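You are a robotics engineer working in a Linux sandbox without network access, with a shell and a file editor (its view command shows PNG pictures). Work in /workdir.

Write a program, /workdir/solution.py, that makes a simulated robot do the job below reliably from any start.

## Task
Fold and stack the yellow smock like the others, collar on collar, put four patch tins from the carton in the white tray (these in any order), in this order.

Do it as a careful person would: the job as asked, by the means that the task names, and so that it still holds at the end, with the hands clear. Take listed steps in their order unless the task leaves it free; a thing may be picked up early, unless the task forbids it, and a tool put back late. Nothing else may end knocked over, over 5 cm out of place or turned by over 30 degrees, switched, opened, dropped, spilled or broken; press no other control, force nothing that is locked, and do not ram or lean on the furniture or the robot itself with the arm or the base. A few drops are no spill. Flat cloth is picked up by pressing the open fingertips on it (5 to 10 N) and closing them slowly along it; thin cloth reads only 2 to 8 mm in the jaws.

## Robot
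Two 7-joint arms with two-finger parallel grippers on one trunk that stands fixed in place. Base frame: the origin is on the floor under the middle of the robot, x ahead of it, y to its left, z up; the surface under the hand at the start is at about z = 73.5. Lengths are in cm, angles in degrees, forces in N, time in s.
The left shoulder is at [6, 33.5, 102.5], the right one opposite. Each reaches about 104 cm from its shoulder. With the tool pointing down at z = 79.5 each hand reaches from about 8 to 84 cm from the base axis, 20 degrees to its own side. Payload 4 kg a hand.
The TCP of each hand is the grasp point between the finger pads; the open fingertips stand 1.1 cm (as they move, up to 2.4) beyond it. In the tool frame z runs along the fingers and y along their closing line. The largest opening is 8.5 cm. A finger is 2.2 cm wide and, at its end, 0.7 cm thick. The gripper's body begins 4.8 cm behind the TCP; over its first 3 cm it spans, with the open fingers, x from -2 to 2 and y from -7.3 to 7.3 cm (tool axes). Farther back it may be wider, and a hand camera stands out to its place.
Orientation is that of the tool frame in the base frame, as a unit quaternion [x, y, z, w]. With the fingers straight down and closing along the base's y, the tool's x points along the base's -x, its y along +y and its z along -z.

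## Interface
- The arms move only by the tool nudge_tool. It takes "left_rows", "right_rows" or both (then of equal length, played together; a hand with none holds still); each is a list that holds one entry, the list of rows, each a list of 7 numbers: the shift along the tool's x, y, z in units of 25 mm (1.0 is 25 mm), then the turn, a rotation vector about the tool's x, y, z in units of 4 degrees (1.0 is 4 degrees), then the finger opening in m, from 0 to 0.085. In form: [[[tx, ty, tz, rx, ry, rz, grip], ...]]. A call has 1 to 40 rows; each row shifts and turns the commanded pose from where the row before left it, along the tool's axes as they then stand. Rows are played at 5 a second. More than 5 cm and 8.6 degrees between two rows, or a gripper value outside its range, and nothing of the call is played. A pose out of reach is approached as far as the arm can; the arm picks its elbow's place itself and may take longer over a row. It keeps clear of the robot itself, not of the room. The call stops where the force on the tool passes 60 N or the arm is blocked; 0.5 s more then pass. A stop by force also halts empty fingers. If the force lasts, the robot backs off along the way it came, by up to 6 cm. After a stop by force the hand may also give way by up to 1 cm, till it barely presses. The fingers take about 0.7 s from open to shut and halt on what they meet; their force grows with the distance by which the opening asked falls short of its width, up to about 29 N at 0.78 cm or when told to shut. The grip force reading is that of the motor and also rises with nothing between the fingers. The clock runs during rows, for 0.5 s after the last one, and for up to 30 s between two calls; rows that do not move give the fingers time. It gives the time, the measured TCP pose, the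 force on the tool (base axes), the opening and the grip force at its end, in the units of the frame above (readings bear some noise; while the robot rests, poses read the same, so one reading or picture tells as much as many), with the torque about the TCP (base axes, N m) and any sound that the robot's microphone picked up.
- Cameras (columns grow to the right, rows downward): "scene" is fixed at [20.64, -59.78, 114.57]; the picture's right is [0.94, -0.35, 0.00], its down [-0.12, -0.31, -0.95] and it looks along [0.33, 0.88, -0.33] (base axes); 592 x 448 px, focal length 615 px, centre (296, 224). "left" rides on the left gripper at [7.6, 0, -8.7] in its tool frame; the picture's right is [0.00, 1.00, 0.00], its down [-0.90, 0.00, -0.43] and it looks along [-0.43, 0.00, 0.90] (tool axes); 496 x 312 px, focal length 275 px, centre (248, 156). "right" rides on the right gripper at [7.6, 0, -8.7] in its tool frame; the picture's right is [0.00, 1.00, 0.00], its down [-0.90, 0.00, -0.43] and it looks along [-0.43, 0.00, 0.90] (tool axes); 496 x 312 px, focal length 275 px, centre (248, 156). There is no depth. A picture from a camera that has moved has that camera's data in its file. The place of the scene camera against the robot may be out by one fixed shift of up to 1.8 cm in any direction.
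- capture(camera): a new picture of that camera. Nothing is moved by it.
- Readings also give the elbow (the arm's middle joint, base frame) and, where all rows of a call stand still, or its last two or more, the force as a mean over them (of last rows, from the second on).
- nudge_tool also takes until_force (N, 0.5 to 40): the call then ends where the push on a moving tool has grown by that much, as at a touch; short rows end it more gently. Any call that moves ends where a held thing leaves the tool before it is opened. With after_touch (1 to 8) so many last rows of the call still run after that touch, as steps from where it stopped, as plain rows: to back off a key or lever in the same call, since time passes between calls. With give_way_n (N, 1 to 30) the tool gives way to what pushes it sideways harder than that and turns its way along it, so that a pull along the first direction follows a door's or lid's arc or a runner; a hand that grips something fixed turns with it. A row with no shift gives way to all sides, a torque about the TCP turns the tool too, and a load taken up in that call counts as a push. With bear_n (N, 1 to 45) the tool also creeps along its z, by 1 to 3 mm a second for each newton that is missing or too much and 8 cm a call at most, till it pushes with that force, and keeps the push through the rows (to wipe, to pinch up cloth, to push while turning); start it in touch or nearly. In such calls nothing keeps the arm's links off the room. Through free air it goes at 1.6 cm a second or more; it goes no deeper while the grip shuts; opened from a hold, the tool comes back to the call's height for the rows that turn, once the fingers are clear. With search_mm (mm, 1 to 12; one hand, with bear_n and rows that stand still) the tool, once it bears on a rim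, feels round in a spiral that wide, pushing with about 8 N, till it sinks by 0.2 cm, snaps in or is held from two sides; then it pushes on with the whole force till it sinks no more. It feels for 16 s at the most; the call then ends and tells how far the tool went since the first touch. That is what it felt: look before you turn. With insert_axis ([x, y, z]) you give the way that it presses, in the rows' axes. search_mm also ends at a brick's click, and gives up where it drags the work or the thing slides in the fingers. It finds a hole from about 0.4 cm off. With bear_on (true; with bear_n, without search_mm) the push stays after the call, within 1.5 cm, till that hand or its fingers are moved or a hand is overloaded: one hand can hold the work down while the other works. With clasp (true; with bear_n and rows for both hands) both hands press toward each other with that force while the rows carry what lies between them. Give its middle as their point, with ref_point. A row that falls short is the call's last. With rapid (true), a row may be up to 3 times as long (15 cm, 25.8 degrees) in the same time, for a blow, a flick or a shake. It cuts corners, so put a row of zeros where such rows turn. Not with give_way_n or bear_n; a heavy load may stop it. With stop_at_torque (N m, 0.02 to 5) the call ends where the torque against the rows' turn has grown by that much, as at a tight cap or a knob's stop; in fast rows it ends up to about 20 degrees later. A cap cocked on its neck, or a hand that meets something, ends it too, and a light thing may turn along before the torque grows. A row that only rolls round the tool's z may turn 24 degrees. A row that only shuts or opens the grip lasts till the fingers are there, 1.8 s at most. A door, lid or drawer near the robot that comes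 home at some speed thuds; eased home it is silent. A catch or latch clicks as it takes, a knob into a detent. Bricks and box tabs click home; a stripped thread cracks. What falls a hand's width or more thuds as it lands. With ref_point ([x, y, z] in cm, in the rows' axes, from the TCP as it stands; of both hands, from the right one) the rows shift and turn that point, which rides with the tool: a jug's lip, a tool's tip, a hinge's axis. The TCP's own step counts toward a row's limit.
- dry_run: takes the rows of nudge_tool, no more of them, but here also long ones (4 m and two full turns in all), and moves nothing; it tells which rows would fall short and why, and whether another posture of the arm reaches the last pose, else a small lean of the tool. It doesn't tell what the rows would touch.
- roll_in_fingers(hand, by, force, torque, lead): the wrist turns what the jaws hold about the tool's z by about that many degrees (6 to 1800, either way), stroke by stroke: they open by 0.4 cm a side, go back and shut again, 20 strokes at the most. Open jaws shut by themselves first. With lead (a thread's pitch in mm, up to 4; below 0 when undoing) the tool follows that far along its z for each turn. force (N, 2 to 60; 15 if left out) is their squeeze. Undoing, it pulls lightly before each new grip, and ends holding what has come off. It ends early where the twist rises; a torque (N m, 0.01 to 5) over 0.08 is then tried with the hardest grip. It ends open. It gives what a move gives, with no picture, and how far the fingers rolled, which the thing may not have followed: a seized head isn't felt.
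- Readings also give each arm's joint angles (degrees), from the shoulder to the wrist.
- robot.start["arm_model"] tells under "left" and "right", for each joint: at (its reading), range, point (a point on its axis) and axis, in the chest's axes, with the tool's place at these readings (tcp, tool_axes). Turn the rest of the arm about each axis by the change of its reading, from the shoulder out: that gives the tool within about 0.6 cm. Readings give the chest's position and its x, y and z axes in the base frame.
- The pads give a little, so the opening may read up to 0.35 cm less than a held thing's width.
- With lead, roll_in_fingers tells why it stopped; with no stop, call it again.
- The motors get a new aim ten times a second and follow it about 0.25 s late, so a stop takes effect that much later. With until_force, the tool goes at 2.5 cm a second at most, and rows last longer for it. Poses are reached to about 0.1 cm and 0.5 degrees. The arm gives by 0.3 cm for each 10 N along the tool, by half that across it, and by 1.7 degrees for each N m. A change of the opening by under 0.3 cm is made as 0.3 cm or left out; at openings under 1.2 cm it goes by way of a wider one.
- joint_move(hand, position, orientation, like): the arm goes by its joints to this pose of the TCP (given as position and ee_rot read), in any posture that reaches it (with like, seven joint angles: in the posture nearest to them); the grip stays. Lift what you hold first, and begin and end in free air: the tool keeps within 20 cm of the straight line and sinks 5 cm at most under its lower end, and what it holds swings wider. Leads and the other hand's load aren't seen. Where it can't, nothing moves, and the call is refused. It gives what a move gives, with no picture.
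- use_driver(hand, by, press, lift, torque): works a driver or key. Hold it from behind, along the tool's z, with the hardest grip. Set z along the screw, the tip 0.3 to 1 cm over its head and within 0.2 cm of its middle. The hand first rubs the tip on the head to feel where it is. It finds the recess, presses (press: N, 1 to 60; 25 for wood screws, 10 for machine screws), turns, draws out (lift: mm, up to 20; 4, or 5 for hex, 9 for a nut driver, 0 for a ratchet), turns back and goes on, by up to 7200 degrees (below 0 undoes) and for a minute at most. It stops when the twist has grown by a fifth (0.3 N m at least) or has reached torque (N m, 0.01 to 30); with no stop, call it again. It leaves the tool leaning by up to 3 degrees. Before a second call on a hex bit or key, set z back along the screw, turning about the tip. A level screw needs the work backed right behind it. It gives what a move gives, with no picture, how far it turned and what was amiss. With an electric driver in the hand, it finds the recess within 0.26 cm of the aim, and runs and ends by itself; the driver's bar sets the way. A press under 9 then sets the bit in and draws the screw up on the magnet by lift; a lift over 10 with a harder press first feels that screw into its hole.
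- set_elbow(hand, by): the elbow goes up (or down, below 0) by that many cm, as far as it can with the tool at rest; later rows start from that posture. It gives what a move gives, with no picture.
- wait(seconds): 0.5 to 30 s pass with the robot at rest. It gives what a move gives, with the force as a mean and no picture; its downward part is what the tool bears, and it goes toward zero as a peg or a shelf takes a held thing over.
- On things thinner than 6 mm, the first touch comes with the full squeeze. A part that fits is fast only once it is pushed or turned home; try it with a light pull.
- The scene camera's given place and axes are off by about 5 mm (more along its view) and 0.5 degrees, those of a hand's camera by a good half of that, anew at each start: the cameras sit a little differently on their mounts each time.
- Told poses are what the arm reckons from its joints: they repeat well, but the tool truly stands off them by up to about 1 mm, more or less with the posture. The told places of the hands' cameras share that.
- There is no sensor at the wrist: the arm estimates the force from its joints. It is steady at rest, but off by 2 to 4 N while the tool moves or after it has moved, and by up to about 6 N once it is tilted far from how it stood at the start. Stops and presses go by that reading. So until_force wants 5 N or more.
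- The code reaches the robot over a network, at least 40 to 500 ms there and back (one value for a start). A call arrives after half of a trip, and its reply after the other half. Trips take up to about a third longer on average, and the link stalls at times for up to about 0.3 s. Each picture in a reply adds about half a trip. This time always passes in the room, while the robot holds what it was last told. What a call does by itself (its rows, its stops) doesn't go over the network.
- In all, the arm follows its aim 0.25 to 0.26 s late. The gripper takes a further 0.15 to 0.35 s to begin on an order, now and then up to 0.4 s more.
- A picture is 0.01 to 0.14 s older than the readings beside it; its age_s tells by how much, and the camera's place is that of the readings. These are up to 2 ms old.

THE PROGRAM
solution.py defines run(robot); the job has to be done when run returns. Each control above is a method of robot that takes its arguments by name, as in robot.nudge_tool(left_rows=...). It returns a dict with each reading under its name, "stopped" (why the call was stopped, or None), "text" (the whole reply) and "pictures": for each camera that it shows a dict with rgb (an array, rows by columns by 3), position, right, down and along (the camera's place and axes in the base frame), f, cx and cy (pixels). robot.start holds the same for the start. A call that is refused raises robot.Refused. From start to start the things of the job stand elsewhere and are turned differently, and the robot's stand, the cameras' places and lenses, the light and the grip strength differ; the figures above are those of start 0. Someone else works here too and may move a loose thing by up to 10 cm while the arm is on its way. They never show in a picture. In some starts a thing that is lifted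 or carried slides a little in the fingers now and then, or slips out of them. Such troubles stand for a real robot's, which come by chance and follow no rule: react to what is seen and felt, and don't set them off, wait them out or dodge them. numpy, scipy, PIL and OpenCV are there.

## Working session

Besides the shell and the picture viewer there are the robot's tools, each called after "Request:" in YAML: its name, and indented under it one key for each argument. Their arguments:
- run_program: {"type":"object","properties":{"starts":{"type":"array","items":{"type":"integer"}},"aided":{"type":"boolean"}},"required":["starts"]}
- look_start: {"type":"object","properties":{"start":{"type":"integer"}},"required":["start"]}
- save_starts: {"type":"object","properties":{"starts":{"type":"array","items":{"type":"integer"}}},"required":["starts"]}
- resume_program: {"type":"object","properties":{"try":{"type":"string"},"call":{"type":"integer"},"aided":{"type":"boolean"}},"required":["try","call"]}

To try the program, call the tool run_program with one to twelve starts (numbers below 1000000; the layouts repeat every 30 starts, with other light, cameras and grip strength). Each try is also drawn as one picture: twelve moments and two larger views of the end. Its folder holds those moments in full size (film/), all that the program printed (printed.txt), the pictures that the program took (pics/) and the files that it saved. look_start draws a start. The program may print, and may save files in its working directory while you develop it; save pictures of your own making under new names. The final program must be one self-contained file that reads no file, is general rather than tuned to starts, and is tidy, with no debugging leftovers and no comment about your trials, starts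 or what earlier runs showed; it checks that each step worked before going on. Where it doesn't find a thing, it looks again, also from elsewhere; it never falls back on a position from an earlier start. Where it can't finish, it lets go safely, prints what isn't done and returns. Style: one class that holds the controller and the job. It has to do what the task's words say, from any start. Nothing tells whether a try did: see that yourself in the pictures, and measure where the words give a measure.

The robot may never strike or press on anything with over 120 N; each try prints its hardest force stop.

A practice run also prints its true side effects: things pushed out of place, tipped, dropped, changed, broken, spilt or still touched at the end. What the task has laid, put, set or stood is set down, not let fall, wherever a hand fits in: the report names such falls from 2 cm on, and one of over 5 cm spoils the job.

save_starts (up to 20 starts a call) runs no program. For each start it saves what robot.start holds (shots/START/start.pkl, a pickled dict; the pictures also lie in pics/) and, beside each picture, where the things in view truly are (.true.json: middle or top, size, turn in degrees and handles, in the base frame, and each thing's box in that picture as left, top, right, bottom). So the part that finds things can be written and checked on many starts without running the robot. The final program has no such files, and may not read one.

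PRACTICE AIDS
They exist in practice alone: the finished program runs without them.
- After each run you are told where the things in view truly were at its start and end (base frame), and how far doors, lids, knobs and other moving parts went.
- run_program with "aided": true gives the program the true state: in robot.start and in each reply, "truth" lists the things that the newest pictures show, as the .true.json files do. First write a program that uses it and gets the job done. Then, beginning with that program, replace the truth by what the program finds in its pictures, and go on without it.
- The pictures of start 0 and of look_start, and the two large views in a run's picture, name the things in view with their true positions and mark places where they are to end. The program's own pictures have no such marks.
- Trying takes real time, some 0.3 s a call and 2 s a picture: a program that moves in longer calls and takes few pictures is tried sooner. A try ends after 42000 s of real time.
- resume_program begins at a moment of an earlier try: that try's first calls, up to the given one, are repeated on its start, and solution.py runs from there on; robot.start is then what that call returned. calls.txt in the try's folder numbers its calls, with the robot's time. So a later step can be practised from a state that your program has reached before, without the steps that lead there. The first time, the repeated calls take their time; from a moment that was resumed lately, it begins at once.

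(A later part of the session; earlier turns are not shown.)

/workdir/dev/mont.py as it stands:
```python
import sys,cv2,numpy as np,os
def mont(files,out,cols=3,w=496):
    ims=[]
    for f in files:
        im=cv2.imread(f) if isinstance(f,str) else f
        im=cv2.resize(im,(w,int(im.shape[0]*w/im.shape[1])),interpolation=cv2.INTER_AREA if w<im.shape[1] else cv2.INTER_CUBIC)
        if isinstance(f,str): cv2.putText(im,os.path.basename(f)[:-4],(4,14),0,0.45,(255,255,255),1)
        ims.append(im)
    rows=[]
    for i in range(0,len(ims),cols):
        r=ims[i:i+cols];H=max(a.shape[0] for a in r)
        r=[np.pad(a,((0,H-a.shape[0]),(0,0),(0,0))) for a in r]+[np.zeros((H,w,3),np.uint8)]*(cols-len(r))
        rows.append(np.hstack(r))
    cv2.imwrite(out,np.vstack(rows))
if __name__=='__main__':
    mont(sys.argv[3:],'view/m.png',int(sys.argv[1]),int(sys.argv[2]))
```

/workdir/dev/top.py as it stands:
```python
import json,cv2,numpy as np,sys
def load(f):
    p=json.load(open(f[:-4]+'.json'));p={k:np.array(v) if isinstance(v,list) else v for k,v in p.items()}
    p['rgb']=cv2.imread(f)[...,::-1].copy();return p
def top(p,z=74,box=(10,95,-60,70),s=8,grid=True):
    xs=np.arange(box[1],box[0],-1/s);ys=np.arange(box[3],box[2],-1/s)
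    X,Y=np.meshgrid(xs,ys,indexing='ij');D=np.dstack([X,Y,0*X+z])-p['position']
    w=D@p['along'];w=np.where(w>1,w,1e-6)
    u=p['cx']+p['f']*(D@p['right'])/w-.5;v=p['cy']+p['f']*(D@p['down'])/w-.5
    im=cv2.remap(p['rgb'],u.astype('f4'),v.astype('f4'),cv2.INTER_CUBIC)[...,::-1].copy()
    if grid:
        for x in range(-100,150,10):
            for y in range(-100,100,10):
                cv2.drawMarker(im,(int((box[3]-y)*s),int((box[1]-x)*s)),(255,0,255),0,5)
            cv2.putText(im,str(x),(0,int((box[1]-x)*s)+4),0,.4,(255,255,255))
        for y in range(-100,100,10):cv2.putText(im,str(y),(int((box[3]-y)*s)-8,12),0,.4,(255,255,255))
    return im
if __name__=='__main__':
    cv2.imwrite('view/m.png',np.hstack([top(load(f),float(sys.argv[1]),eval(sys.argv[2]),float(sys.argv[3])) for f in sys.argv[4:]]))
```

Request:
run_program:
  starts: [355,356,357,358,359,360,361,362,363,364,365,366]

```text
start 355: the program ran to its end; ended at 264 s after 129 calls; force stops 0; side effects: none; picture: runs/029_start355/film.png
truly, at the start (base frame, cm): yellow rain smock middle [51.0, -12.0, 73.9], its own corners (two of the hem, then the upper outer ends) [[25.2, 6.4, 74.2], [24.9, -29.4, 74.7], [63.2, -39.3, 74.5], [63.5, 15.1, 74.5]], the middle of its top edge [73.4, -12.2, 73.7], 100% lying open; patch tin middle [71.3, 29.6, 75.2], turned -138.0 degrees; white tray top [64.5, 50.3, 73.9], turned -100.0 degrees; patch tin middle [79.3, 27.0, 75.2], turned -92.0 degrees; patch tin middle [76.7, 18.6, 75.2], turned -69.0 degrees; patch tin middle [68.7, 21.2, 75.2], turned -115.0 degrees; folded rain smock middle [37.0, 25.8, 79.6], turned -83.0 degrees; folded rain smock middle [36.8, 27.0, 77.5], turned -83.0 degrees; folded rain smock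 middle [36.7, 25.8, 75.6], turned -84.0 degrees; brown work board middle [37.2, 25.9, 74.0], turned -83.0 degrees; order tray middle [64.5, 50.3, 75.0], turned -100.0 degrees
truly, at the end (base frame, cm): yellow rain smock middle [35.7, 26.1, 81.8], its own corners (two of the hem, then the upper outer ends) [[46.7, 32.3, 81.7], [47.5, 21.0, 81.7], [42.1, 29.4, 82.1], [41.4, 23.6, 81.2]], the middle of its top edge [47.5, 29.3, 81.7], 30% lying open; patch tin middle [61.2, 54.2, 75.2], turned -144.0 degrees; white tray top [64.5, 50.3, 73.9], turned -100.0 degrees; patch tin middle [68.7, 52.9, 75.2], turned -130.0 degrees; patch tin middle [61.5, 46.1, 75.2], turned -37.0 degrees; patch tin middle [67.1, 46.6, 75.2], turned -31.0 degrees; carton middle [74.0, 24.1, 74.2], turned -108.0 degrees; folded rain smock middle [36.9, 25.8, 79.6], turned -83.0 degrees; folded rain smock middle [36.8, 27.0, 77.5], turned -83.0 degrees; folded rain smock middle [36.7, 25.8, 75.6], turned -84.0 degrees; brown work board middle [37.2, 25.9, 74.0], turned -83.0 degrees; smock tub middle [65.7, -55.6, 77.0], turned -90.0 degrees; order tray middle [64.5, 50.3, 75.0], turned -100.0 degrees

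start 356: the program ran to its end; ended at 335 s after 129 calls; force stops 0; side effects: none; picture: runs/029_start356/film.png
truly, at the start (base frame, cm): yellow rain smock middle [51.0, -12.0, 73.9], its own corners (two of the hem, then the upper outer ends) [[25.0, 6.1, 74.2], [25.1, -29.6, 74.7], [63.4, -39.2, 74.5], [63.3, 15.2, 74.5]], the middle of its top edge [73.4, -12.0, 73.7], 100% lying open; patch tin middle [68.9, 29.9, 75.2], turned 161.0 degrees; white tray top [63.5, 55.0, 73.9], turned -78.0 degrees; patch tin middle [77.5, 28.0, 75.2], turned 138.0 degrees; patch tin middle [75.7, 19.8, 75.2], turned -176.0 degrees; patch tin middle [67.1, 21.7, 75.2], turned -153.0 degrees; folded rain smock middle [37.5, 25.6, 79.6], turned -94.0 degrees; folded rain smock middle [38.3, 26.2, 77.5], turned -93.0 degrees; folded rain smock middle [37.2, 25.6, 75.6], turned -95.0 degrees; order tray middle [63.5, 55.0, 75.0], turned -78.0 degrees; brown work board middle [37.7, 25.7, 74.0], turned -94.0 degrees; carton middle [72.3, 24.8, 74.2], turned 168.0 degrees
truly, at the end (base frame, cm): yellow rain smock middle [36.7, 25.5, 81.8], its own corners (two of the hem, then the upper outer ends) [[48.7, 28.3, 81.6], [48.0, 17.8, 81.6], [41.9, 28.1, 82.1], [41.9, 21.2, 81.1]], the middle of its top edge [48.9, 25.0, 81.3], 29% lying open; patch tin middle [66.7, 58.9, 75.2], turned 140.0 degrees; white tray top [63.5, 55.0, 73.9], turned -78.0 degrees; patch tin middle [59.1, 57.3, 75.2], turned 112.0 degrees; patch tin middle [67.1, 52.3, 75.2], turned -91.0 degrees; patch tin middle [61.7, 50.6, 75.2], turned 175.0 degrees; carton middle [72.3, 24.8, 74.2], turned 168.0 degrees; folded rain smock middle [36.6, 25.8, 79.6], turned -96.0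 degrees; folded rain smock middle [38.3, 26.2, 77.5], turned -93.0 degrees; folded rain smock middle [37.2, 25.6, 75.6], turned -95.0 degrees; brown work board middle [37.7, 25.7, 74.0], turned -94.0 degrees; smock tub middle [65.1, -55.1, 77.0], turned -89.0 degrees

start 357: the program ran to its end; ended at 327 s after 146 calls; force stops 0; side effects: none; picture: runs/029_start357/film.png
truly, at the start (base frame, cm): yellow rain smock middle [49.2, -12.0, 73.9], its own corners (two of the hem, then the upper outer ends) [[75.4, -29.8, 74.2], [74.8, 6.0, 74.7], [36.4, 14.9, 74.5], [37.2, -39.4, 74.5]], the middle of its top edge [26.8, -12.4, 73.7], 100% lying open; patch tin middle [76.5, 24.5, 75.2], turned 16.0 degrees; white tray top [68.3, 53.0, 73.9], turned -103.0 degrees; patch tin middle [65.1, 28.8, 75.2], turned 39.0 degrees; patch tin middle [73.2, 32.2, 75.2], turned 62.0 degrees; patch tin middle [68.4, 21.0, 75.2], turned -7.0 degrees; folded rain smock middle [39.6, 38.7, 79.6], turned -88.0 degrees; folded rain smock middle [39.6, 39.9, 77.5], turned -87.0 degrees; folded rain smock middle [39.3, 38.7, 75.6], turned -89.0 degrees; brown work board middle [39.8, 38.8, 74.0], turned -88.0 degrees; order tray middle [68.3, 53.0, 75.0], turned -103.0 degrees; carton middle [70.8, 26.6, 74.2], turned 23.0 degrees
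truly, at the end (base frame, cm): yellow rain smock middle [38.8, 39.0, 81.8], its own corners (two of the hem, then the upper outer ends) [[49.9, 42.2, 81.6], [50.5, 35.7, 81.6], [43.3, 44.0, 82.4], [43.4, 33.8, 81.6]], the middle of its top edge [51.2, 39.9, 81.4], 27% lying open; patch tin middle [65.3, 57.4, 75.2], turned 66.0 degrees; white tray top [68.3, 53.0, 73.9], turned -103.0 degrees; patch tin middle [73.0, 55.4, 75.2], turned 41.0 degrees; patch tin middle [64.5, 50.6, 75.2], turned 11.0 degrees; patch tin middle [71.1, 49.5, 75.2], turned 22.0 degrees; carton middle [70.8, 26.6, 74.2], turned 23.0 degrees; folded rain smock middle [39.6, 38.7, 79.6], turned -88.0 degrees; smock tub middle [64.5, -54.9, 77.0], turned -87.0 degrees; folded rain smock middle [39.6, 39.9, 77.5], turned -87.0 degrees; folded rain smock middle [39.3, 38.7, 75.6], turned -89.0 degrees; brown work board middle [39.8, 38.8, 74.0], turned -88.0 degrees; order tray middle [68.3, 53.0, 75.0], turned -103.0 degrees

start 358: the program ran to its end; ended at 340 s after 146 calls; force stops 0; side effects: none; picture: runs/029_start358/film.png
truly, at the start (base frame, cm): yellow rain smock middle [49.2, -12.0, 73.9], its own corners (two of the hem, then the upper outer ends) [[74.9, -30.4, 74.2], [75.3, 5.4, 74.7], [37.0, 15.3, 74.5], [36.6, -39.1, 74.5]], the middle of its top edge [26.8, -11.8, 73.7], 100% lying open; patch tin middle [67.3, 30.5, 75.2], turned -168.0 degrees; white tray top [73.2, 54.3, 73.9], turned -121.0 degrees; patch tin middle [78.4, 25.4, 75.2], turned -145.0 degrees; patch tin middle [70.0, 22.6, 75.2], turned -122.0 degrees; patch tin middle [75.6, 33.4, 75.2], turned 169.0 degrees; folded rain smock middle [37.8, 36.1, 79.6], turned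 -98.0 degrees; folded rain smock middle [38.6, 36.6, 77.5], turned -97.0 degrees; folded rain smock middle [37.6, 36.1, 75.6], turned -99.0 degrees; brown work board middle [38.0, 36.1, 74.0], turned -98.0 degrees; carton middle [72.8, 28.0, 74.2], turned -161.0 degrees; order tray middle [73.2, 54.3, 75.0], turned -121.0 degrees
truly, at the end (base frame, cm): yellow rain smock middle [36.4, 36.4, 81.8], its own corners (two of the hem, then the upper outer ends) [[47.9, 38.1, 81.6], [47.5, 27.0, 81.7], [40.6, 41.6, 82.3], [41.1, 32.1, 81.1]], the middle of its top edge [48.8, 34.3, 81.2], 29% lying open; patch tin middle [71.6, 59.2, 75.2], turned 156.0 degrees; white tray top [73.2, 54.3, 73.9], turned -121.0 degrees; patch tin middle [78.1, 54.9, 75.2], turned 175.0 degrees; patch tin middle [68.4, 52.0, 75.2], turned -80.0 degrees; patch tin middle [73.9, 50.2, 75.2], turned -105.0 degrees; carton middle [72.9, 28.0, 74.2], turned -161.0 degrees; folded rain smock middle [37.8, 36.1, 79.6], turned -98.0 degrees; folded rain smock middle [38.6, 36.6, 77.5], turned -97.0 degrees; smock tub middle [64.8, -55.9, 77.0], turned -89.0 degrees; folded rain smock middle [37.5, 36.1, 75.6], turned -99.0 degrees; brown work board middle [38.0, 36.1, 74.0], turned -98.0 degrees; order tray middle [73.2, 54.3, 75.0], turned -121.0 degrees

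start 359: the program ran to its end; ended at 344 s after 146 calls; force stops 0; side effects: none; picture: runs/029_start359/film.png
truly, at the start (base frame, cm): yellow rain smock middle [49.2, -12.0, 73.9], its own corners (two of the hem, then the upper outer ends) [[74.3, -31.2, 74.2], [75.8, 4.5, 74.7], [37.9, 15.7, 74.5], [35.7, -38.6, 74.5]], the middle of its top edge [26.8, -11.1, 73.7], 100% lying open; patch tin middle [66.7, 24.9, 75.2], turned -113.0 degrees; white tray top [72.8, 52.6, 73.9], turned -108.0 degrees; patch tin middle [77.2, 31.1, 75.2], turned -90.0 degrees; patch tin middle [69.1, 33.4, 75.2], turned -136.0 degrees; patch tin middle [74.7, 22.6, 75.2], turned -67.0 degrees; folded rain smock middle [37.2, 39.2, 79.6], turned -90.0 degrees; folded rain smock middle [37.5, 40.1, 77.5], turned -90.0 degrees; folded rain smock middle [36.9, 39.2, 75.6], turned -91.0 degrees; brown work board middle [37.4, 39.2, 74.0], turned -90.0 degrees; order tray middle [72.8, 52.6, 75.0], turned -108.0 degrees; carton middle [71.9, 28.0, 74.2], turned -106.0 degrees
truly, at the end (base frame, cm): yellow rain smock middle [35.9, 38.8, 81.9], its own corners (two of the hem, then the upper outer ends) [[46.6, 42.1, 81.6], [47.3, 35.0, 81.5], [39.6, 43.8, 82.4], [41.9, 34.6, 81.6]], the middle of its top edge [48.4, 38.1, 81.2], 28% lying open; patch tin middle [69.9, 56.3, 75.2], turned 175.0 degrees; white tray top [72.7, 52.4, 73.9], turned -107.0 degrees; patch tin middle [77.3, 53.9, 75.2], turned -141.0 degrees; patch tin middle [73.6, 46.8, 75.2], turned -38.0 degrees; patch tin middle [69.0, 49.2, 75.2], turned -73.0 degrees; carton middle [71.9, 27.9, 74.2], turned -106.0 degrees; smock tub middle [64.2, -51.9, 77.0], turned -83.0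 degrees; folded rain smock middle [37.2, 39.2, 79.6], turned -90.0 degrees; folded rain smock middle [37.5, 40.1, 77.5], turned -90.0 degrees; folded rain smock middle [36.9, 39.2, 75.6], turned -91.0 degrees; order tray middle [72.7, 52.4, 75.0], turned -107.0 degrees; brown work board middle [37.4, 39.2, 74.0], turned -90.0 degrees

start 360: the program ran to its end; ended at 274 s after 133 calls; force stops 0; side effects: none; picture: runs/029_start360/film.png
truly, at the start (base frame, cm): yellow rain smock middle [51.0, -7.1, 73.9], its own corners (two of the hem, then the upper outer ends) [[26.1, 12.6, 74.2], [24.1, -23.1, 74.7], [61.8, -34.9, 74.5], [64.9, 19.4, 74.5]], the middle of its top edge [73.3, -8.3, 73.7], 100% lying open; patch tin middle [75.4, 35.1, 75.2], turned 61.0 degrees; white tray top [65.3, 57.9, 73.9], turned -90.0 degrees; patch tin middle [64.3, 30.1, 75.2], turned 84.0 degrees; patch tin middle [72.1, 26.9, 75.2], turned 38.0 degrees; patch tin middle [67.7, 38.3, 75.2], turned 107.0 degrees; folded rain smock middle [39.2, 44.9, 79.6], turned -97.0 degrees; folded rain smock middle [40.0, 45.5, 77.5], turned -96.0 degrees; folded rain smock middle [39.0, 44.9, 75.6], turned -98.0 degrees; brown work board middle [39.4, 44.9, 74.0], turned -97.0 degrees; order tray middle [65.3, 57.9, 75.0], turned -90.0 degrees; carton middle [69.9, 32.6, 74.2], turned 68.0 degrees
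truly, at the end (base frame, cm): yellow rain smock middle [38.0, 45.5, 81.8], its own corners (two of the hem, then the upper outer ends) [[50.2, 49.8, 81.8], [49.2, 35.4, 82.7], [43.6, 46.4, 82.0], [41.5, 41.1, 81.2]], the middle of its top edge [50.4, 45.8, 81.5], 30% lying open; patch tin middle [61.3, 61.1, 75.2], turned 84.0 degrees; white tray top [65.3, 57.9, 73.9], turned -90.0 degrees; patch tin middle [69.2, 61.2, 75.2], turned 32.0 degrees; patch tin middle [68.5, 54.9, 75.2], turned 120.0 degrees; patch tin middle [61.2, 54.3, 75.2], turned 45.0 degrees; carton middle [69.9, 32.6, 74.2], turned 68.0 degrees; folded rain smock middle [39.2, 44.9, 79.6], turned -97.0 degrees; smock tub middle [64.1, -50.4, 77.0], turned -88.0 degrees; folded rain smock middle [40.0, 45.5, 77.5], turned -96.0 degrees; folded rain smock middle [39.0, 44.9, 75.6], turned -98.0 degrees; brown work board middle [39.4, 44.9, 74.0], turned -97.0 degrees; order tray middle [65.3, 57.9, 75.0], turned -90.0 degrees

start 361: the program ran to its end; ended at 283 s after 129 calls; force stops 0; side effects: none; picture: runs/029_start361/film.png
truly, at the start (base frame, cm): yellow rain smock middle [51.0, -12.0, 73.9], its own corners (two of the hem, then the upper outer ends) [[24.5, 5.3, 74.2], [25.6, -30.4, 74.7], [64.3, -38.7, 74.5], [62.4, 15.6, 74.5]], the middle of its top edge [73.4, -11.2, 73.7], 100% lying open; patch tin middle [68.9, 29.4, 75.2], turned -149.0 degrees; white tray top [74.0, 47.4, 73.9], turned -89.0 degrees; patch tin middle [71.9, 17.6, 75.2], turned -80.0 degrees; patch tin middle [64.6, 21.7, 75.2], turned -126.0 degrees; patch tin middle [76.2, 25.3, 75.2], turned -103.0 degrees; folded rain smock middle [35.8, 30.1, 79.6], turned -89.0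 degrees; folded rain smock middle [36.0, 31.0, 77.5], turned -89.0 degrees; folded rain smock middle [35.6, 30.0, 75.6], turned -90.0 degrees; brown work board middle [36.0, 30.1, 74.0], turned -90.0 degrees; carton middle [70.4, 23.5, 74.2], turned -119.0 degrees; order tray middle [74.0, 47.4, 75.0], turned -89.0 degrees
truly, at the end (base frame, cm): yellow rain smock middle [35.0, 30.4, 81.8], its own corners (two of the hem, then the upper outer ends) [[47.1, 33.7, 81.6], [47.5, 23.2, 81.9], [38.2, 35.6, 82.1], [40.1, 26.3, 81.1]], the middle of its top edge [46.9, 30.3, 81.5], 29% lying open; patch tin middle [77.9, 50.8, 75.2], turned -167.0 degrees; white tray top [74.0, 47.4, 73.9], turned -89.0 degrees; patch tin middle [69.9, 50.6, 75.2], turned -115.0 degrees; patch tin middle [77.1, 44.3, 75.2], turned -75.0 degrees; patch tin middle [70.1, 43.7, 75.2], turned -65.0 degrees; carton middle [70.4, 23.5, 74.2], turned -119.0 degrees; folded rain smock middle [35.8, 30.1, 79.6], turned -89.0 degrees; smock tub middle [64.5, -53.4, 77.0], turned -91.0 degrees; folded rain smock middle [36.0, 31.0, 77.5], turned -89.0 degrees; folded rain smock middle [35.5, 30.0, 75.6], turned -90.0 degrees; brown work board middle [36.0, 30.1, 74.0], turned -90.0 degrees; order tray middle [74.0, 47.4, 75.0], turned -89.0 degrees

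start 362: the program ran to its end; ended at 284 s after 133 calls; force stops 0; side effects: none; picture: runs/029_start362/film.png
truly, at the start (base frame, cm): yellow rain smock middle [51.0, -2.0, 73.9], its own corners (two of the hem, then the upper outer ends) [[25.2, 16.3, 74.2], [24.9, -19.4, 74.7], [63.1, -29.3, 74.5], [63.5, 25.1, 74.5]], the middle of its top edge [73.4, -2.2, 73.7], 100% lying open; patch tin middle [74.3, 26.4, 75.2], turned -49.0 degrees; white tray top [64.3, 60.4, 73.9], turned -102.0 degrees; patch tin middle [79.9, 32.7, 75.2], turned -3.0 degrees; patch tin middle [73.3, 38.5, 75.2], turned -26.0 degrees; patch tin middle [67.7, 32.3, 75.2], turned -72.0 degrees; order tray middle [64.3, 60.4, 75.0], turned -102.0 degrees; folded rain smock middle [36.2, 37.7, 79.6], turned -86.0 degrees; folded rain smock middle [36.2, 39.0, 77.5], turned -86.0 degrees; folded rain smock middle [36.0, 37.7, 75.6], turned -87.0 degrees; brown work board middle [36.4, 37.8, 74.0], turned -86.0 degrees; carton middle [73.8, 32.5, 74.2], turned -42.0 degrees
truly, at the end (base frame, cm): yellow rain smock middle [35.5, 38.0, 82.0], its own corners (two of the hem, then the upper outer ends) [[47.8, 44.6, 82.1], [47.6, 32.6, 81.6], [38.4, 41.7, 82.9], [41.7, 33.5, 81.6]], the middle of its top edge [47.5, 38.3, 81.6], 29% lying open; patch tin middle [61.3, 64.0, 75.2], turned -45.0 degrees; white tray top [64.3, 60.4, 73.9], turned -102.0 degrees; patch tin middle [69.1, 62.7, 75.2], turned -85.0 degrees; patch tin middle [61.0, 56.2, 75.2], turned 63.0 degrees; patch tin middle [66.7, 57.1, 75.2], turned -18.0 degrees; carton middle [73.8, 32.5, 74.2], turned -42.0 degrees; folded rain smock middle [36.2, 37.7, 79.6], turned -86.0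 degrees; smock tub middle [64.5, -45.9, 77.0], turned -92.0 degrees; folded rain smock middle [36.2, 38.9, 77.5], turned -86.0 degrees; folded rain smock middle [36.0, 37.7, 75.6], turned -87.0 degrees; brown work board middle [36.4, 37.8, 74.0], turned -86.0 degrees

start 363: the program ran to its end; ended at 349 s after 150 calls; force stops 0; side effects: none; picture: runs/029_start363/film.png
truly, at the start (base frame, cm): yellow rain smock middle [49.2, -17.0, 73.9], its own corners (two of the hem, then the upper outer ends) [[74.5, -35.9, 74.2], [75.6, -0.2, 74.7], [37.6, 10.6, 74.5], [36.0, -43.8, 74.5]], the middle of its top edge [26.8, -16.3, 73.7], 100% lying open; patch tin middle [69.8, 25.7, 75.2], turned -10.0 degrees; white tray top [68.1, 46.0, 73.9], turned -77.0 degrees; patch tin middle [66.0, 18.2, 75.2], turned -56.0 degrees; patch tin middle [73.9, 14.3, 75.2], turned -33.0 degrees; patch tin middle [77.6, 21.8, 75.2], turned 13.0 degrees; folded rain smock middle [38.1, 25.5, 79.6], turned -89.0 degrees; folded rain smock middle [38.2, 26.6, 77.5], turned -88.0 degrees; folded rain smock middle [37.8, 25.5, 75.6], turned -90.0 degrees; brown work board middle [38.3, 25.6, 74.0], turned -89.0 degrees; order tray middle [68.1, 46.0, 75.0], turned -77.0 degrees; carton middle [71.8, 20.0, 74.2], turned -26.0 degrees
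truly, at the end (base frame, cm): yellow rain smock middle [37.5, 25.8, 81.8], its own corners (two of the hem, then the upper outer ends) [[48.0, 29.6, 81.7], [48.0, 18.1, 81.9], [44.1, 25.6, 81.8], [43.4, 22.2, 81.3]], the middle of its top edge [50.4, 26.8, 81.0], 31% lying open; patch tin middle [71.3, 49.9, 75.2], turned -23.0 degrees; white tray top [68.1, 46.0, 73.9], turned -77.0 degrees; patch tin middle [63.6, 48.2, 75.2], turned 2.0 degrees; patch tin middle [71.7, 43.6, 75.2], turned 9.0 degrees; patch tin middle [66.3, 41.6, 75.2], turned -37.0 degrees; carton middle [71.8, 20.0, 74.2], turned -26.0 degrees; folded rain smock middle [38.1, 25.5, 79.6], turned -89.0 degrees; folded rain smock middle [38.2, 26.6, 77.5], turned -88.0 degrees; folded rain smock middle [37.8, 25.5, 75.6], turned -90.0 degrees; brown work board middle [38.3, 25.6, 74.0], turned -89.0 degrees; smock tub middle [64.6, -58.3, 77.0], turned -93.0 degrees; order tray middle [68.1, 46.0, 75.0], turned -77.0 degrees

start 364: the program ran to its end; ended at 420 s after 172 calls; force stops 0; side effects: none; picture: runs/029_start364/film.png
truly, at the start (base frame, cm): yellow rain smock middle [49.2, -12.0, 73.9], its own corners (two of the hem, then the upper outer ends) [[74.8, -30.5, 74.2], [75.4, 5.2, 74.7], [37.2, 15.3, 74.5], [36.4, -39.0, 74.5]], the middle of its top edge [26.8, -11.7, 73.7], 100% lying open; patch tin middle [73.3, 15.8, 75.2], turned 169.0 degrees; white tray top [70.1, 51.1, 73.9], turned -76.0 degrees; patch tin middle [69.2, 27.3, 75.2], turned 146.0 degrees; patch tin middle [65.4, 19.8, 75.2], turned -168.0 degrees; patch tin middle [77.1, 23.3, 75.2], turned 123.0 degrees; folded rain smock middle [38.5, 32.9, 79.6], turned -89.0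 degrees; folded rain smock middle [38.7, 33.9, 77.5], turned -89.0 degrees; folded rain smock middle [38.3, 32.9, 75.6], turned -90.0 degrees; brown work board middle [38.7, 33.0, 74.0], turned -90.0 degrees; order tray middle [70.1, 51.1, 75.0], turned -76.0 degrees; carton middle [71.3, 21.5, 74.2], turned 153.0 degrees
truly, at the end (base frame, cm): yellow rain smock middle [37.3, 33.4, 81.9], its own corners (two of the hem, then the upper outer ends) [[49.0, 37.0, 81.6], [48.2, 27.2, 81.8], [42.7, 35.5, 81.9], [42.6, 29.9, 81.6]], the middle of its top edge [49.6, 32.6, 81.5], 30% lying open; patch tin middle [73.1, 55.9, 75.2], turned 133.0 degrees; white tray top [70.0, 51.3, 73.9], turned -76.0 degrees; patch tin middle [65.5, 54.1, 75.2], turned 106.0 degrees; patch tin middle [74.7, 49.4, 75.2], turned -147.0 degrees; patch tin middle [67.1, 47.6, 75.2], turned -167.0 degrees; carton middle [71.5, 20.7, 74.2], turned 154.0 degrees; folded rain smock middle [38.5, 32.9, 79.6], turned -89.0 degrees; folded rain smock middle [38.7, 33.9, 77.5], turned -89.0 degrees; smock tub middle [64.2, -53.1, 77.0], turned -87.0 degrees; folded rain smock middle [38.2, 32.9, 75.6], turned -90.0 degrees; brown work board middle [38.7, 33.0, 74.0], turned -90.0 degrees; order tray middle [70.0, 51.3, 75.0], turned -76.0 degrees

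start 365: the program ran to its end; ended at 343 s after 150 calls; force stops 0; side effects: none; picture: runs/029_start365/film.png
truly, at the start (base frame, cm): yellow rain smock middle [49.2, -17.1, 73.9], its own corners (two of the hem, then the upper outer ends) [[76.5, -33.1, 74.2], [73.6, 2.6, 74.7], [34.6, 9.0, 74.5], [39.1, -45.2, 74.5]], the middle of its top edge [26.8, -18.9, 73.7], 100% lying open; patch tin middle [61.6, 20.1, 75.2], turned 85.0 degrees; white tray top [66.3, 47.3, 73.9], turned -75.0 degrees; patch tin middle [72.6, 25.4, 75.2], turned 62.0 degrees; patch tin middle [69.5, 17.1, 75.2], turned 39.0 degrees; patch tin middle [64.8, 28.3, 75.2], turned 108.0 degrees; folded rain smock middle [37.4, 27.3, 79.6], turned -88.0 degrees; folded rain smock middle [37.4, 28.5, 77.5], turned -87.0 degrees; folded rain smock middle [37.1, 27.3, 75.6], turned -88.0 degrees; brown work board middle [37.6, 27.4, 74.0], turned -88.0 degrees; order tray middle [66.3, 47.3, 75.0], turned -75.0 degrees; carton middle [67.1, 22.7, 74.2], turned 69.0 degrees
truly, at the end (base frame, cm): yellow rain smock middle [36.8, 26.8, 81.9], its own corners (two of the hem, then the upper outer ends) [[47.7, 30.3, 81.6], [49.2, 21.3, 82.2], [41.5, 30.9, 82.2], [43.6, 23.3, 81.4]], the middle of its top edge [49.2, 25.5, 81.5], 29% lying open; patch tin middle [69.4, 51.1, 75.2], turned 136.0 degrees; white tray top [66.3, 47.3, 73.9], turned -75.0 degrees; patch tin middle [61.8, 49.3, 75.2], turned 57.0 degrees; patch tin middle [70.1, 44.8, 75.2], turned 152.0 degrees; patch tin middle [64.9, 43.0, 75.2], turned 36.0 degrees; carton middle [67.1, 22.7, 74.2], turned 69.0 degrees; folded rain smock middle [37.4, 27.3, 79.6], turned -88.0 degrees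; folded rain smock middle [37.4, 28.5, 77.5], turned -87.0 degrees; folded rain smock middle [37.1, 27.3, 75.6], turned -88.0 degrees; brown work board middle [37.6, 27.4, 74.0], turned -88.0 degrees; smock tub middle [64.7, -60.4, 77.0], turned -90.0 degrees; order tray middle [66.3, 47.3, 75.0], turned -75.0 degrees

start 366: the program ran to its end; ended at 345 s after 150 calls; force stops 0; side effects: none; picture: runs/029_start366/film.png
truly, at the start (base frame, cm): yellow rain smock middle [49.2, -17.0, 73.9], its own corners (two of the hem, then the upper outer ends) [[75.2, -35.1, 74.2], [75.0, 0.7, 74.7], [36.7, 10.1, 74.5], [36.9, -44.3, 74.5]], the middle of its top edge [26.8, -17.1, 73.7], 100% lying open; patch tin middle [75.2, 18.4, 75.2], turned -5.0 degrees; white tray top [68.9, 49.9, 73.9], turned -108.0 degrees; patch tin middle [74.9, 26.8, 75.2], turned 41.0 degrees; patch tin middle [66.1, 26.5, 75.2], turned 18.0 degrees; patch tin middle [66.4, 18.1, 75.2], turned -28.0 degrees; folded rain smock middle [40.1, 25.1, 79.6], turned -90.0 degrees; folded rain smock middle [40.3, 26.1, 77.5], turned -89.0 degrees; folded rain smock middle [39.9, 25.1, 75.6], turned -91.0 degrees; order tray middle [68.9, 49.9, 75.0], turned -108.0 degrees; brown work board middle [40.3, 25.2, 74.0], turned -90.0 degrees; carton middle [70.7, 22.5, 74.2], turned 2.0 degrees
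truly, at the end (base frame, cm): yellow rain smock middle [39.4, 25.4, 81.8], its own corners (two of the hem, then the upper outer ends) [[51.1, 28.9, 81.6], [51.1, 15.8, 81.9], [43.2, 29.1, 82.1], [43.7, 20.4, 81.2]], the middle of its top edge [51.9, 25.3, 81.2], 30% lying open; patch tin middle [66.2, 54.1, 75.2], turned 24.0 degrees; white tray top [68.9, 49.9, 73.9], turned -108.0 degrees; patch tin middle [73.8, 51.5, 75.2], turned 51.0 degrees; patch tin middle [69.6, 44.6, 75.2], turned 72.0 degrees; patch tin middle [64.2, 47.5, 75.2], turned -28.0 degrees; carton middle [70.7, 22.5, 74.2], turned 2.0 degrees; folded rain smock middle [40.1, 25.1, 79.6], turned -90.0 degrees; folded rain smock middle [40.3, 26.1, 77.5], turned -89.0 degrees; folded rain smock middle [39.8, 25.1, 75.6], turned -91.0 degrees; brown work board middle [40.3, 25.2, 74.0], turned -90.0 degrees; smock tub middle [64.9, -57.3, 77.0], turned -89.0 degrees; order tray middle [68.9, 49.9, 75.0], turned -108.0 degrees
```

```bash
cd /workdir; cmp dev/main_028.py solution.py && echo same; cat runs/029_start3*/printed.txt | wc -c; python3 dev/piles.py 029 $(seq 355 366); python3 - <<'E'
import sys,os;sys.path[:0]=['dev']
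import cv2,glob
from mont import mont
A=[]
for s in range(355,367):
    im=cv2.imread(f'runs/029_start{s}/film/'+sorted(os.listdir(f'runs/029_start{s}/film'))[-1])
    im=im[110:300,160:600].copy();cv2.putText(im,str(s),(4,14),0,.5,(0,0,255),1);A.append(im)
mont(A,'view/e1.png',3,620)
d='runs/029_start364/pics/'
r=sorted(glob.glob(d+'*_right.png'))[-1][-13:-10]
L=[f for f in sorted(glob.glob(d+'*_left.png')) if f[-12:-9]>r][3:]
mont(L,'view/t364.png',5,330)
for s in range(355,367):
    print(s,sum('joint_move' in l for l in open(f'runs/029_start{s}/calls.txt')),end='; ')
E
```

```text
same
0
355 u -14.2 12.4 v -11.2 13.2 size [26.6 24.4] typ v [-11.   12.2]
356 u -13.2 13.1 v -12.2 11.5 size [26.3 23.7] typ v [-11.3  11.1]
357 u -12.8 13.5 v -11.1 12.0 size [26.3 23. ] typ v [-10.9  11.3]
358 u -14.2 12.1 v -12.0 12.0 size [26.3 23.9] typ v [-11.   11.6]
359 u -13.5 12.8 v -11.7 11.3 size [26.2 23. ] typ v [-11.3  11. ]
360 u -13.7 12.8 v -11.5 12.9 size [26.5 24.4] typ v [-11.   12.4]
361 u -13.0 12.3 v -11.8 11.9 size [25.3 23.7] typ v [-11.1  11.2]
362 u -13.0 12.7 v -11.6 11.4 size [25.7 23. ] typ v [-11.2  11. ]
363 u -12.5 13.8 v -12.7 12.1 size [26.3 24.7] typ v [-11.6  11.3]
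364 u -13.8 12.3 v -11.8 12.2 size [26.2 24. ] typ v [-10.8  11.8]
365 u -12.4 13.5 v -12.6 11.5 size [25.9 24.1] typ v [-11.7  11. ]
366 u -12.4 13.6 v -12.1 12.1 size [26.  24.2] typ v [-11.1  11.3]
355 8; 356 8; 357 11; 358 11; 359 11; 360 8; 361 8; 362 8; 363 11; 364 11; 365 11; 366 11; 
```

View /workdir/view/m.png

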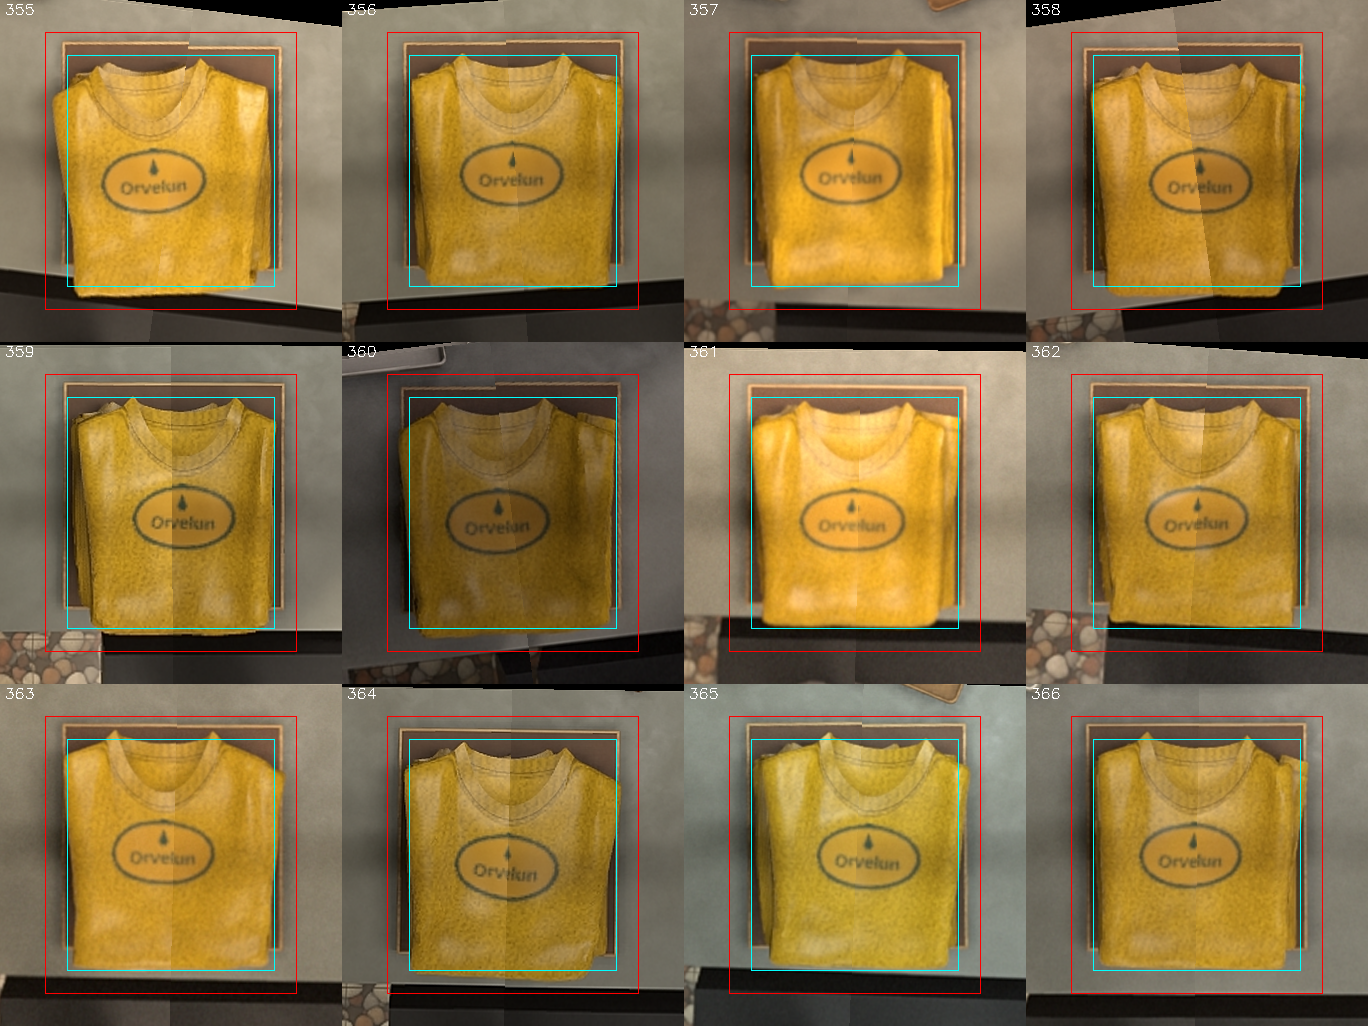

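View /workdir/view/e1.png

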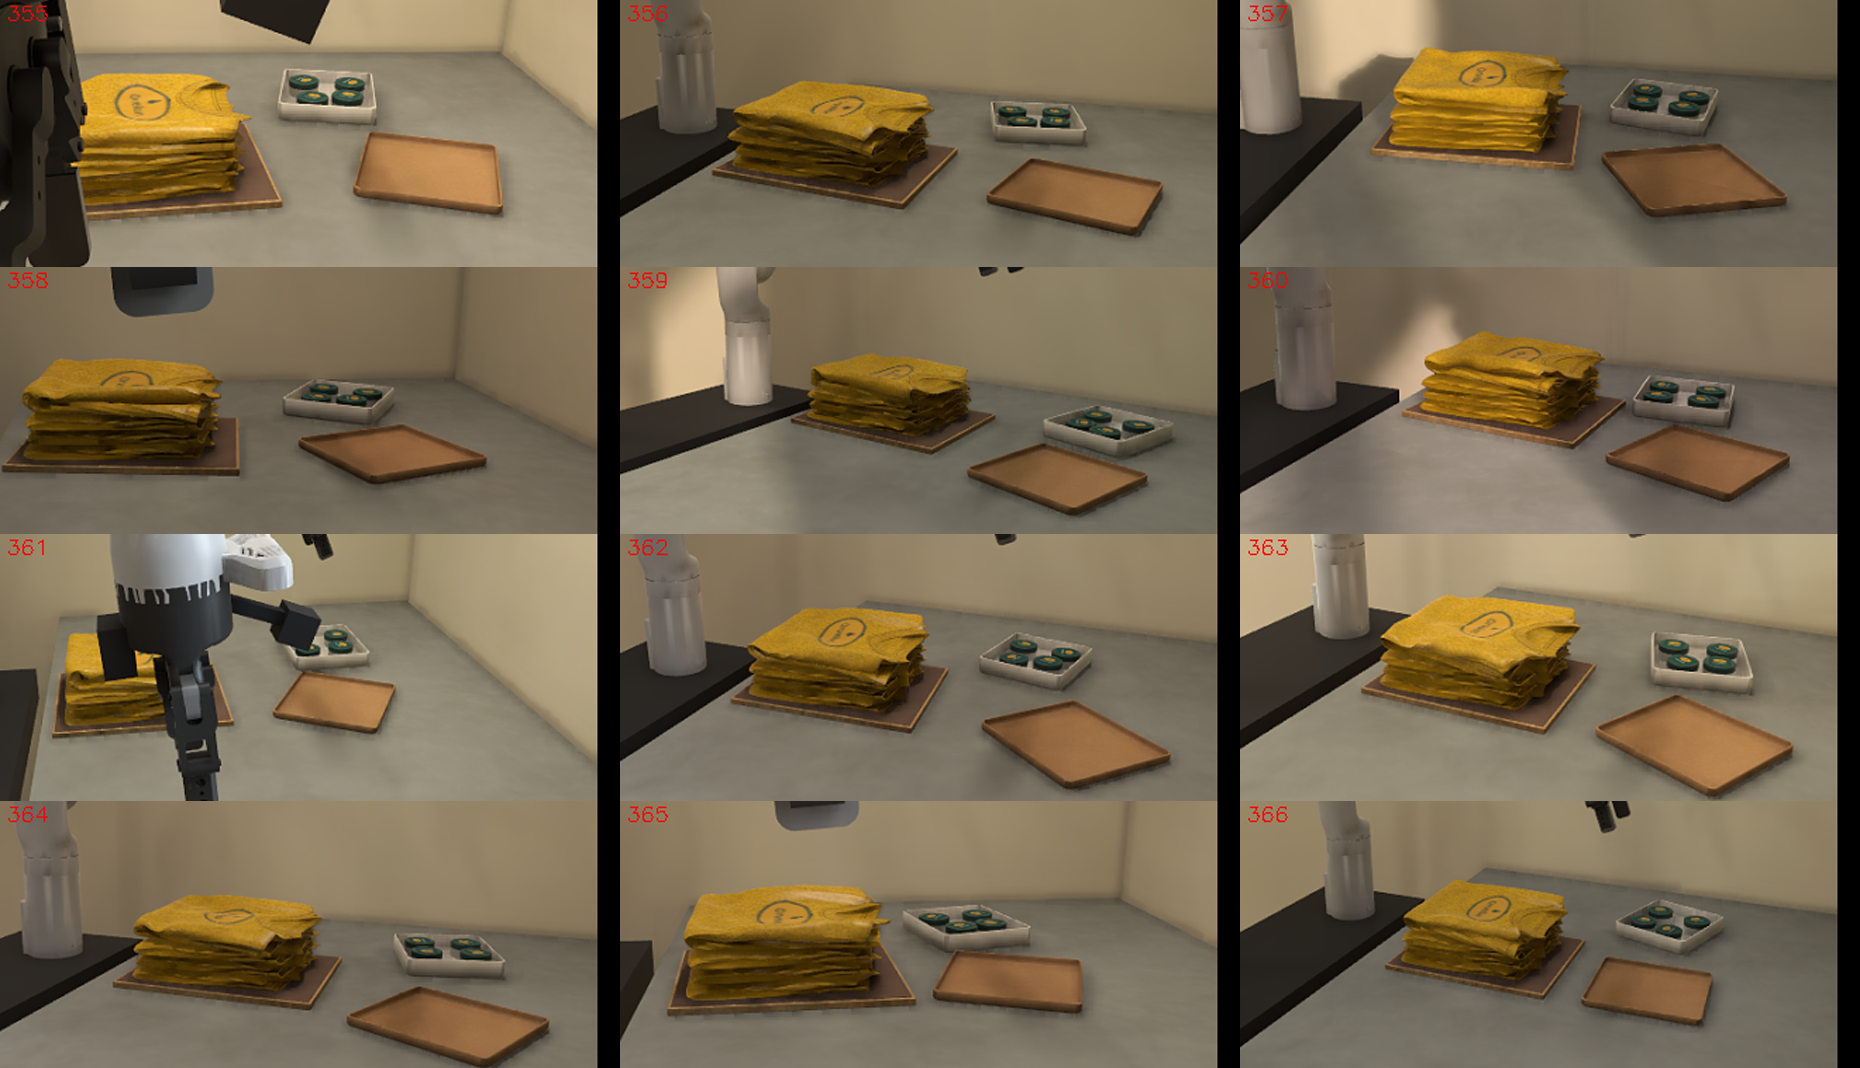

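View /workdir/view/t364.png

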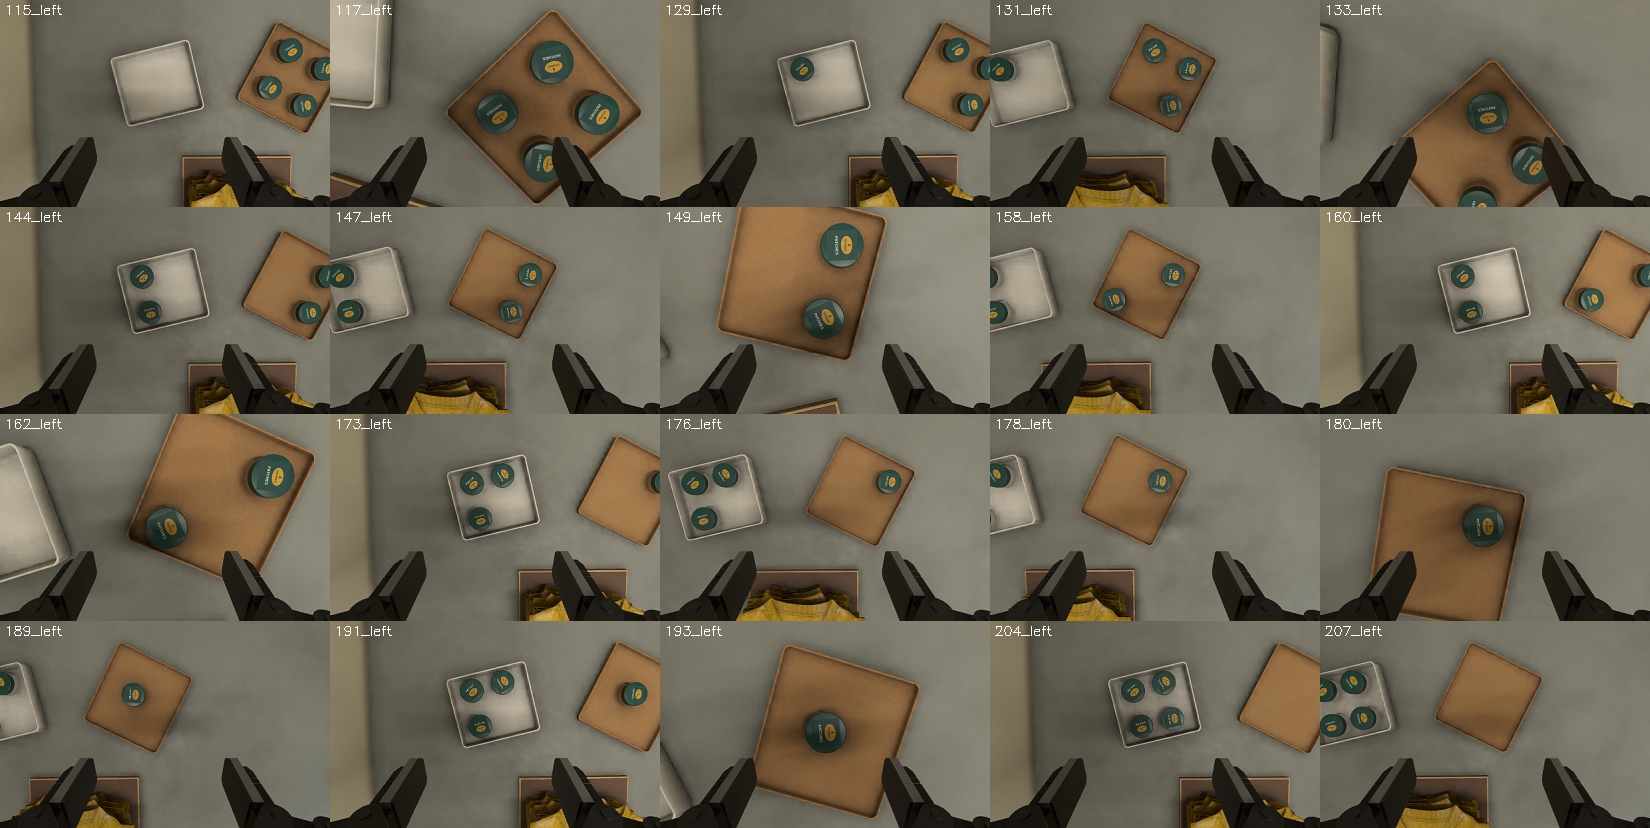

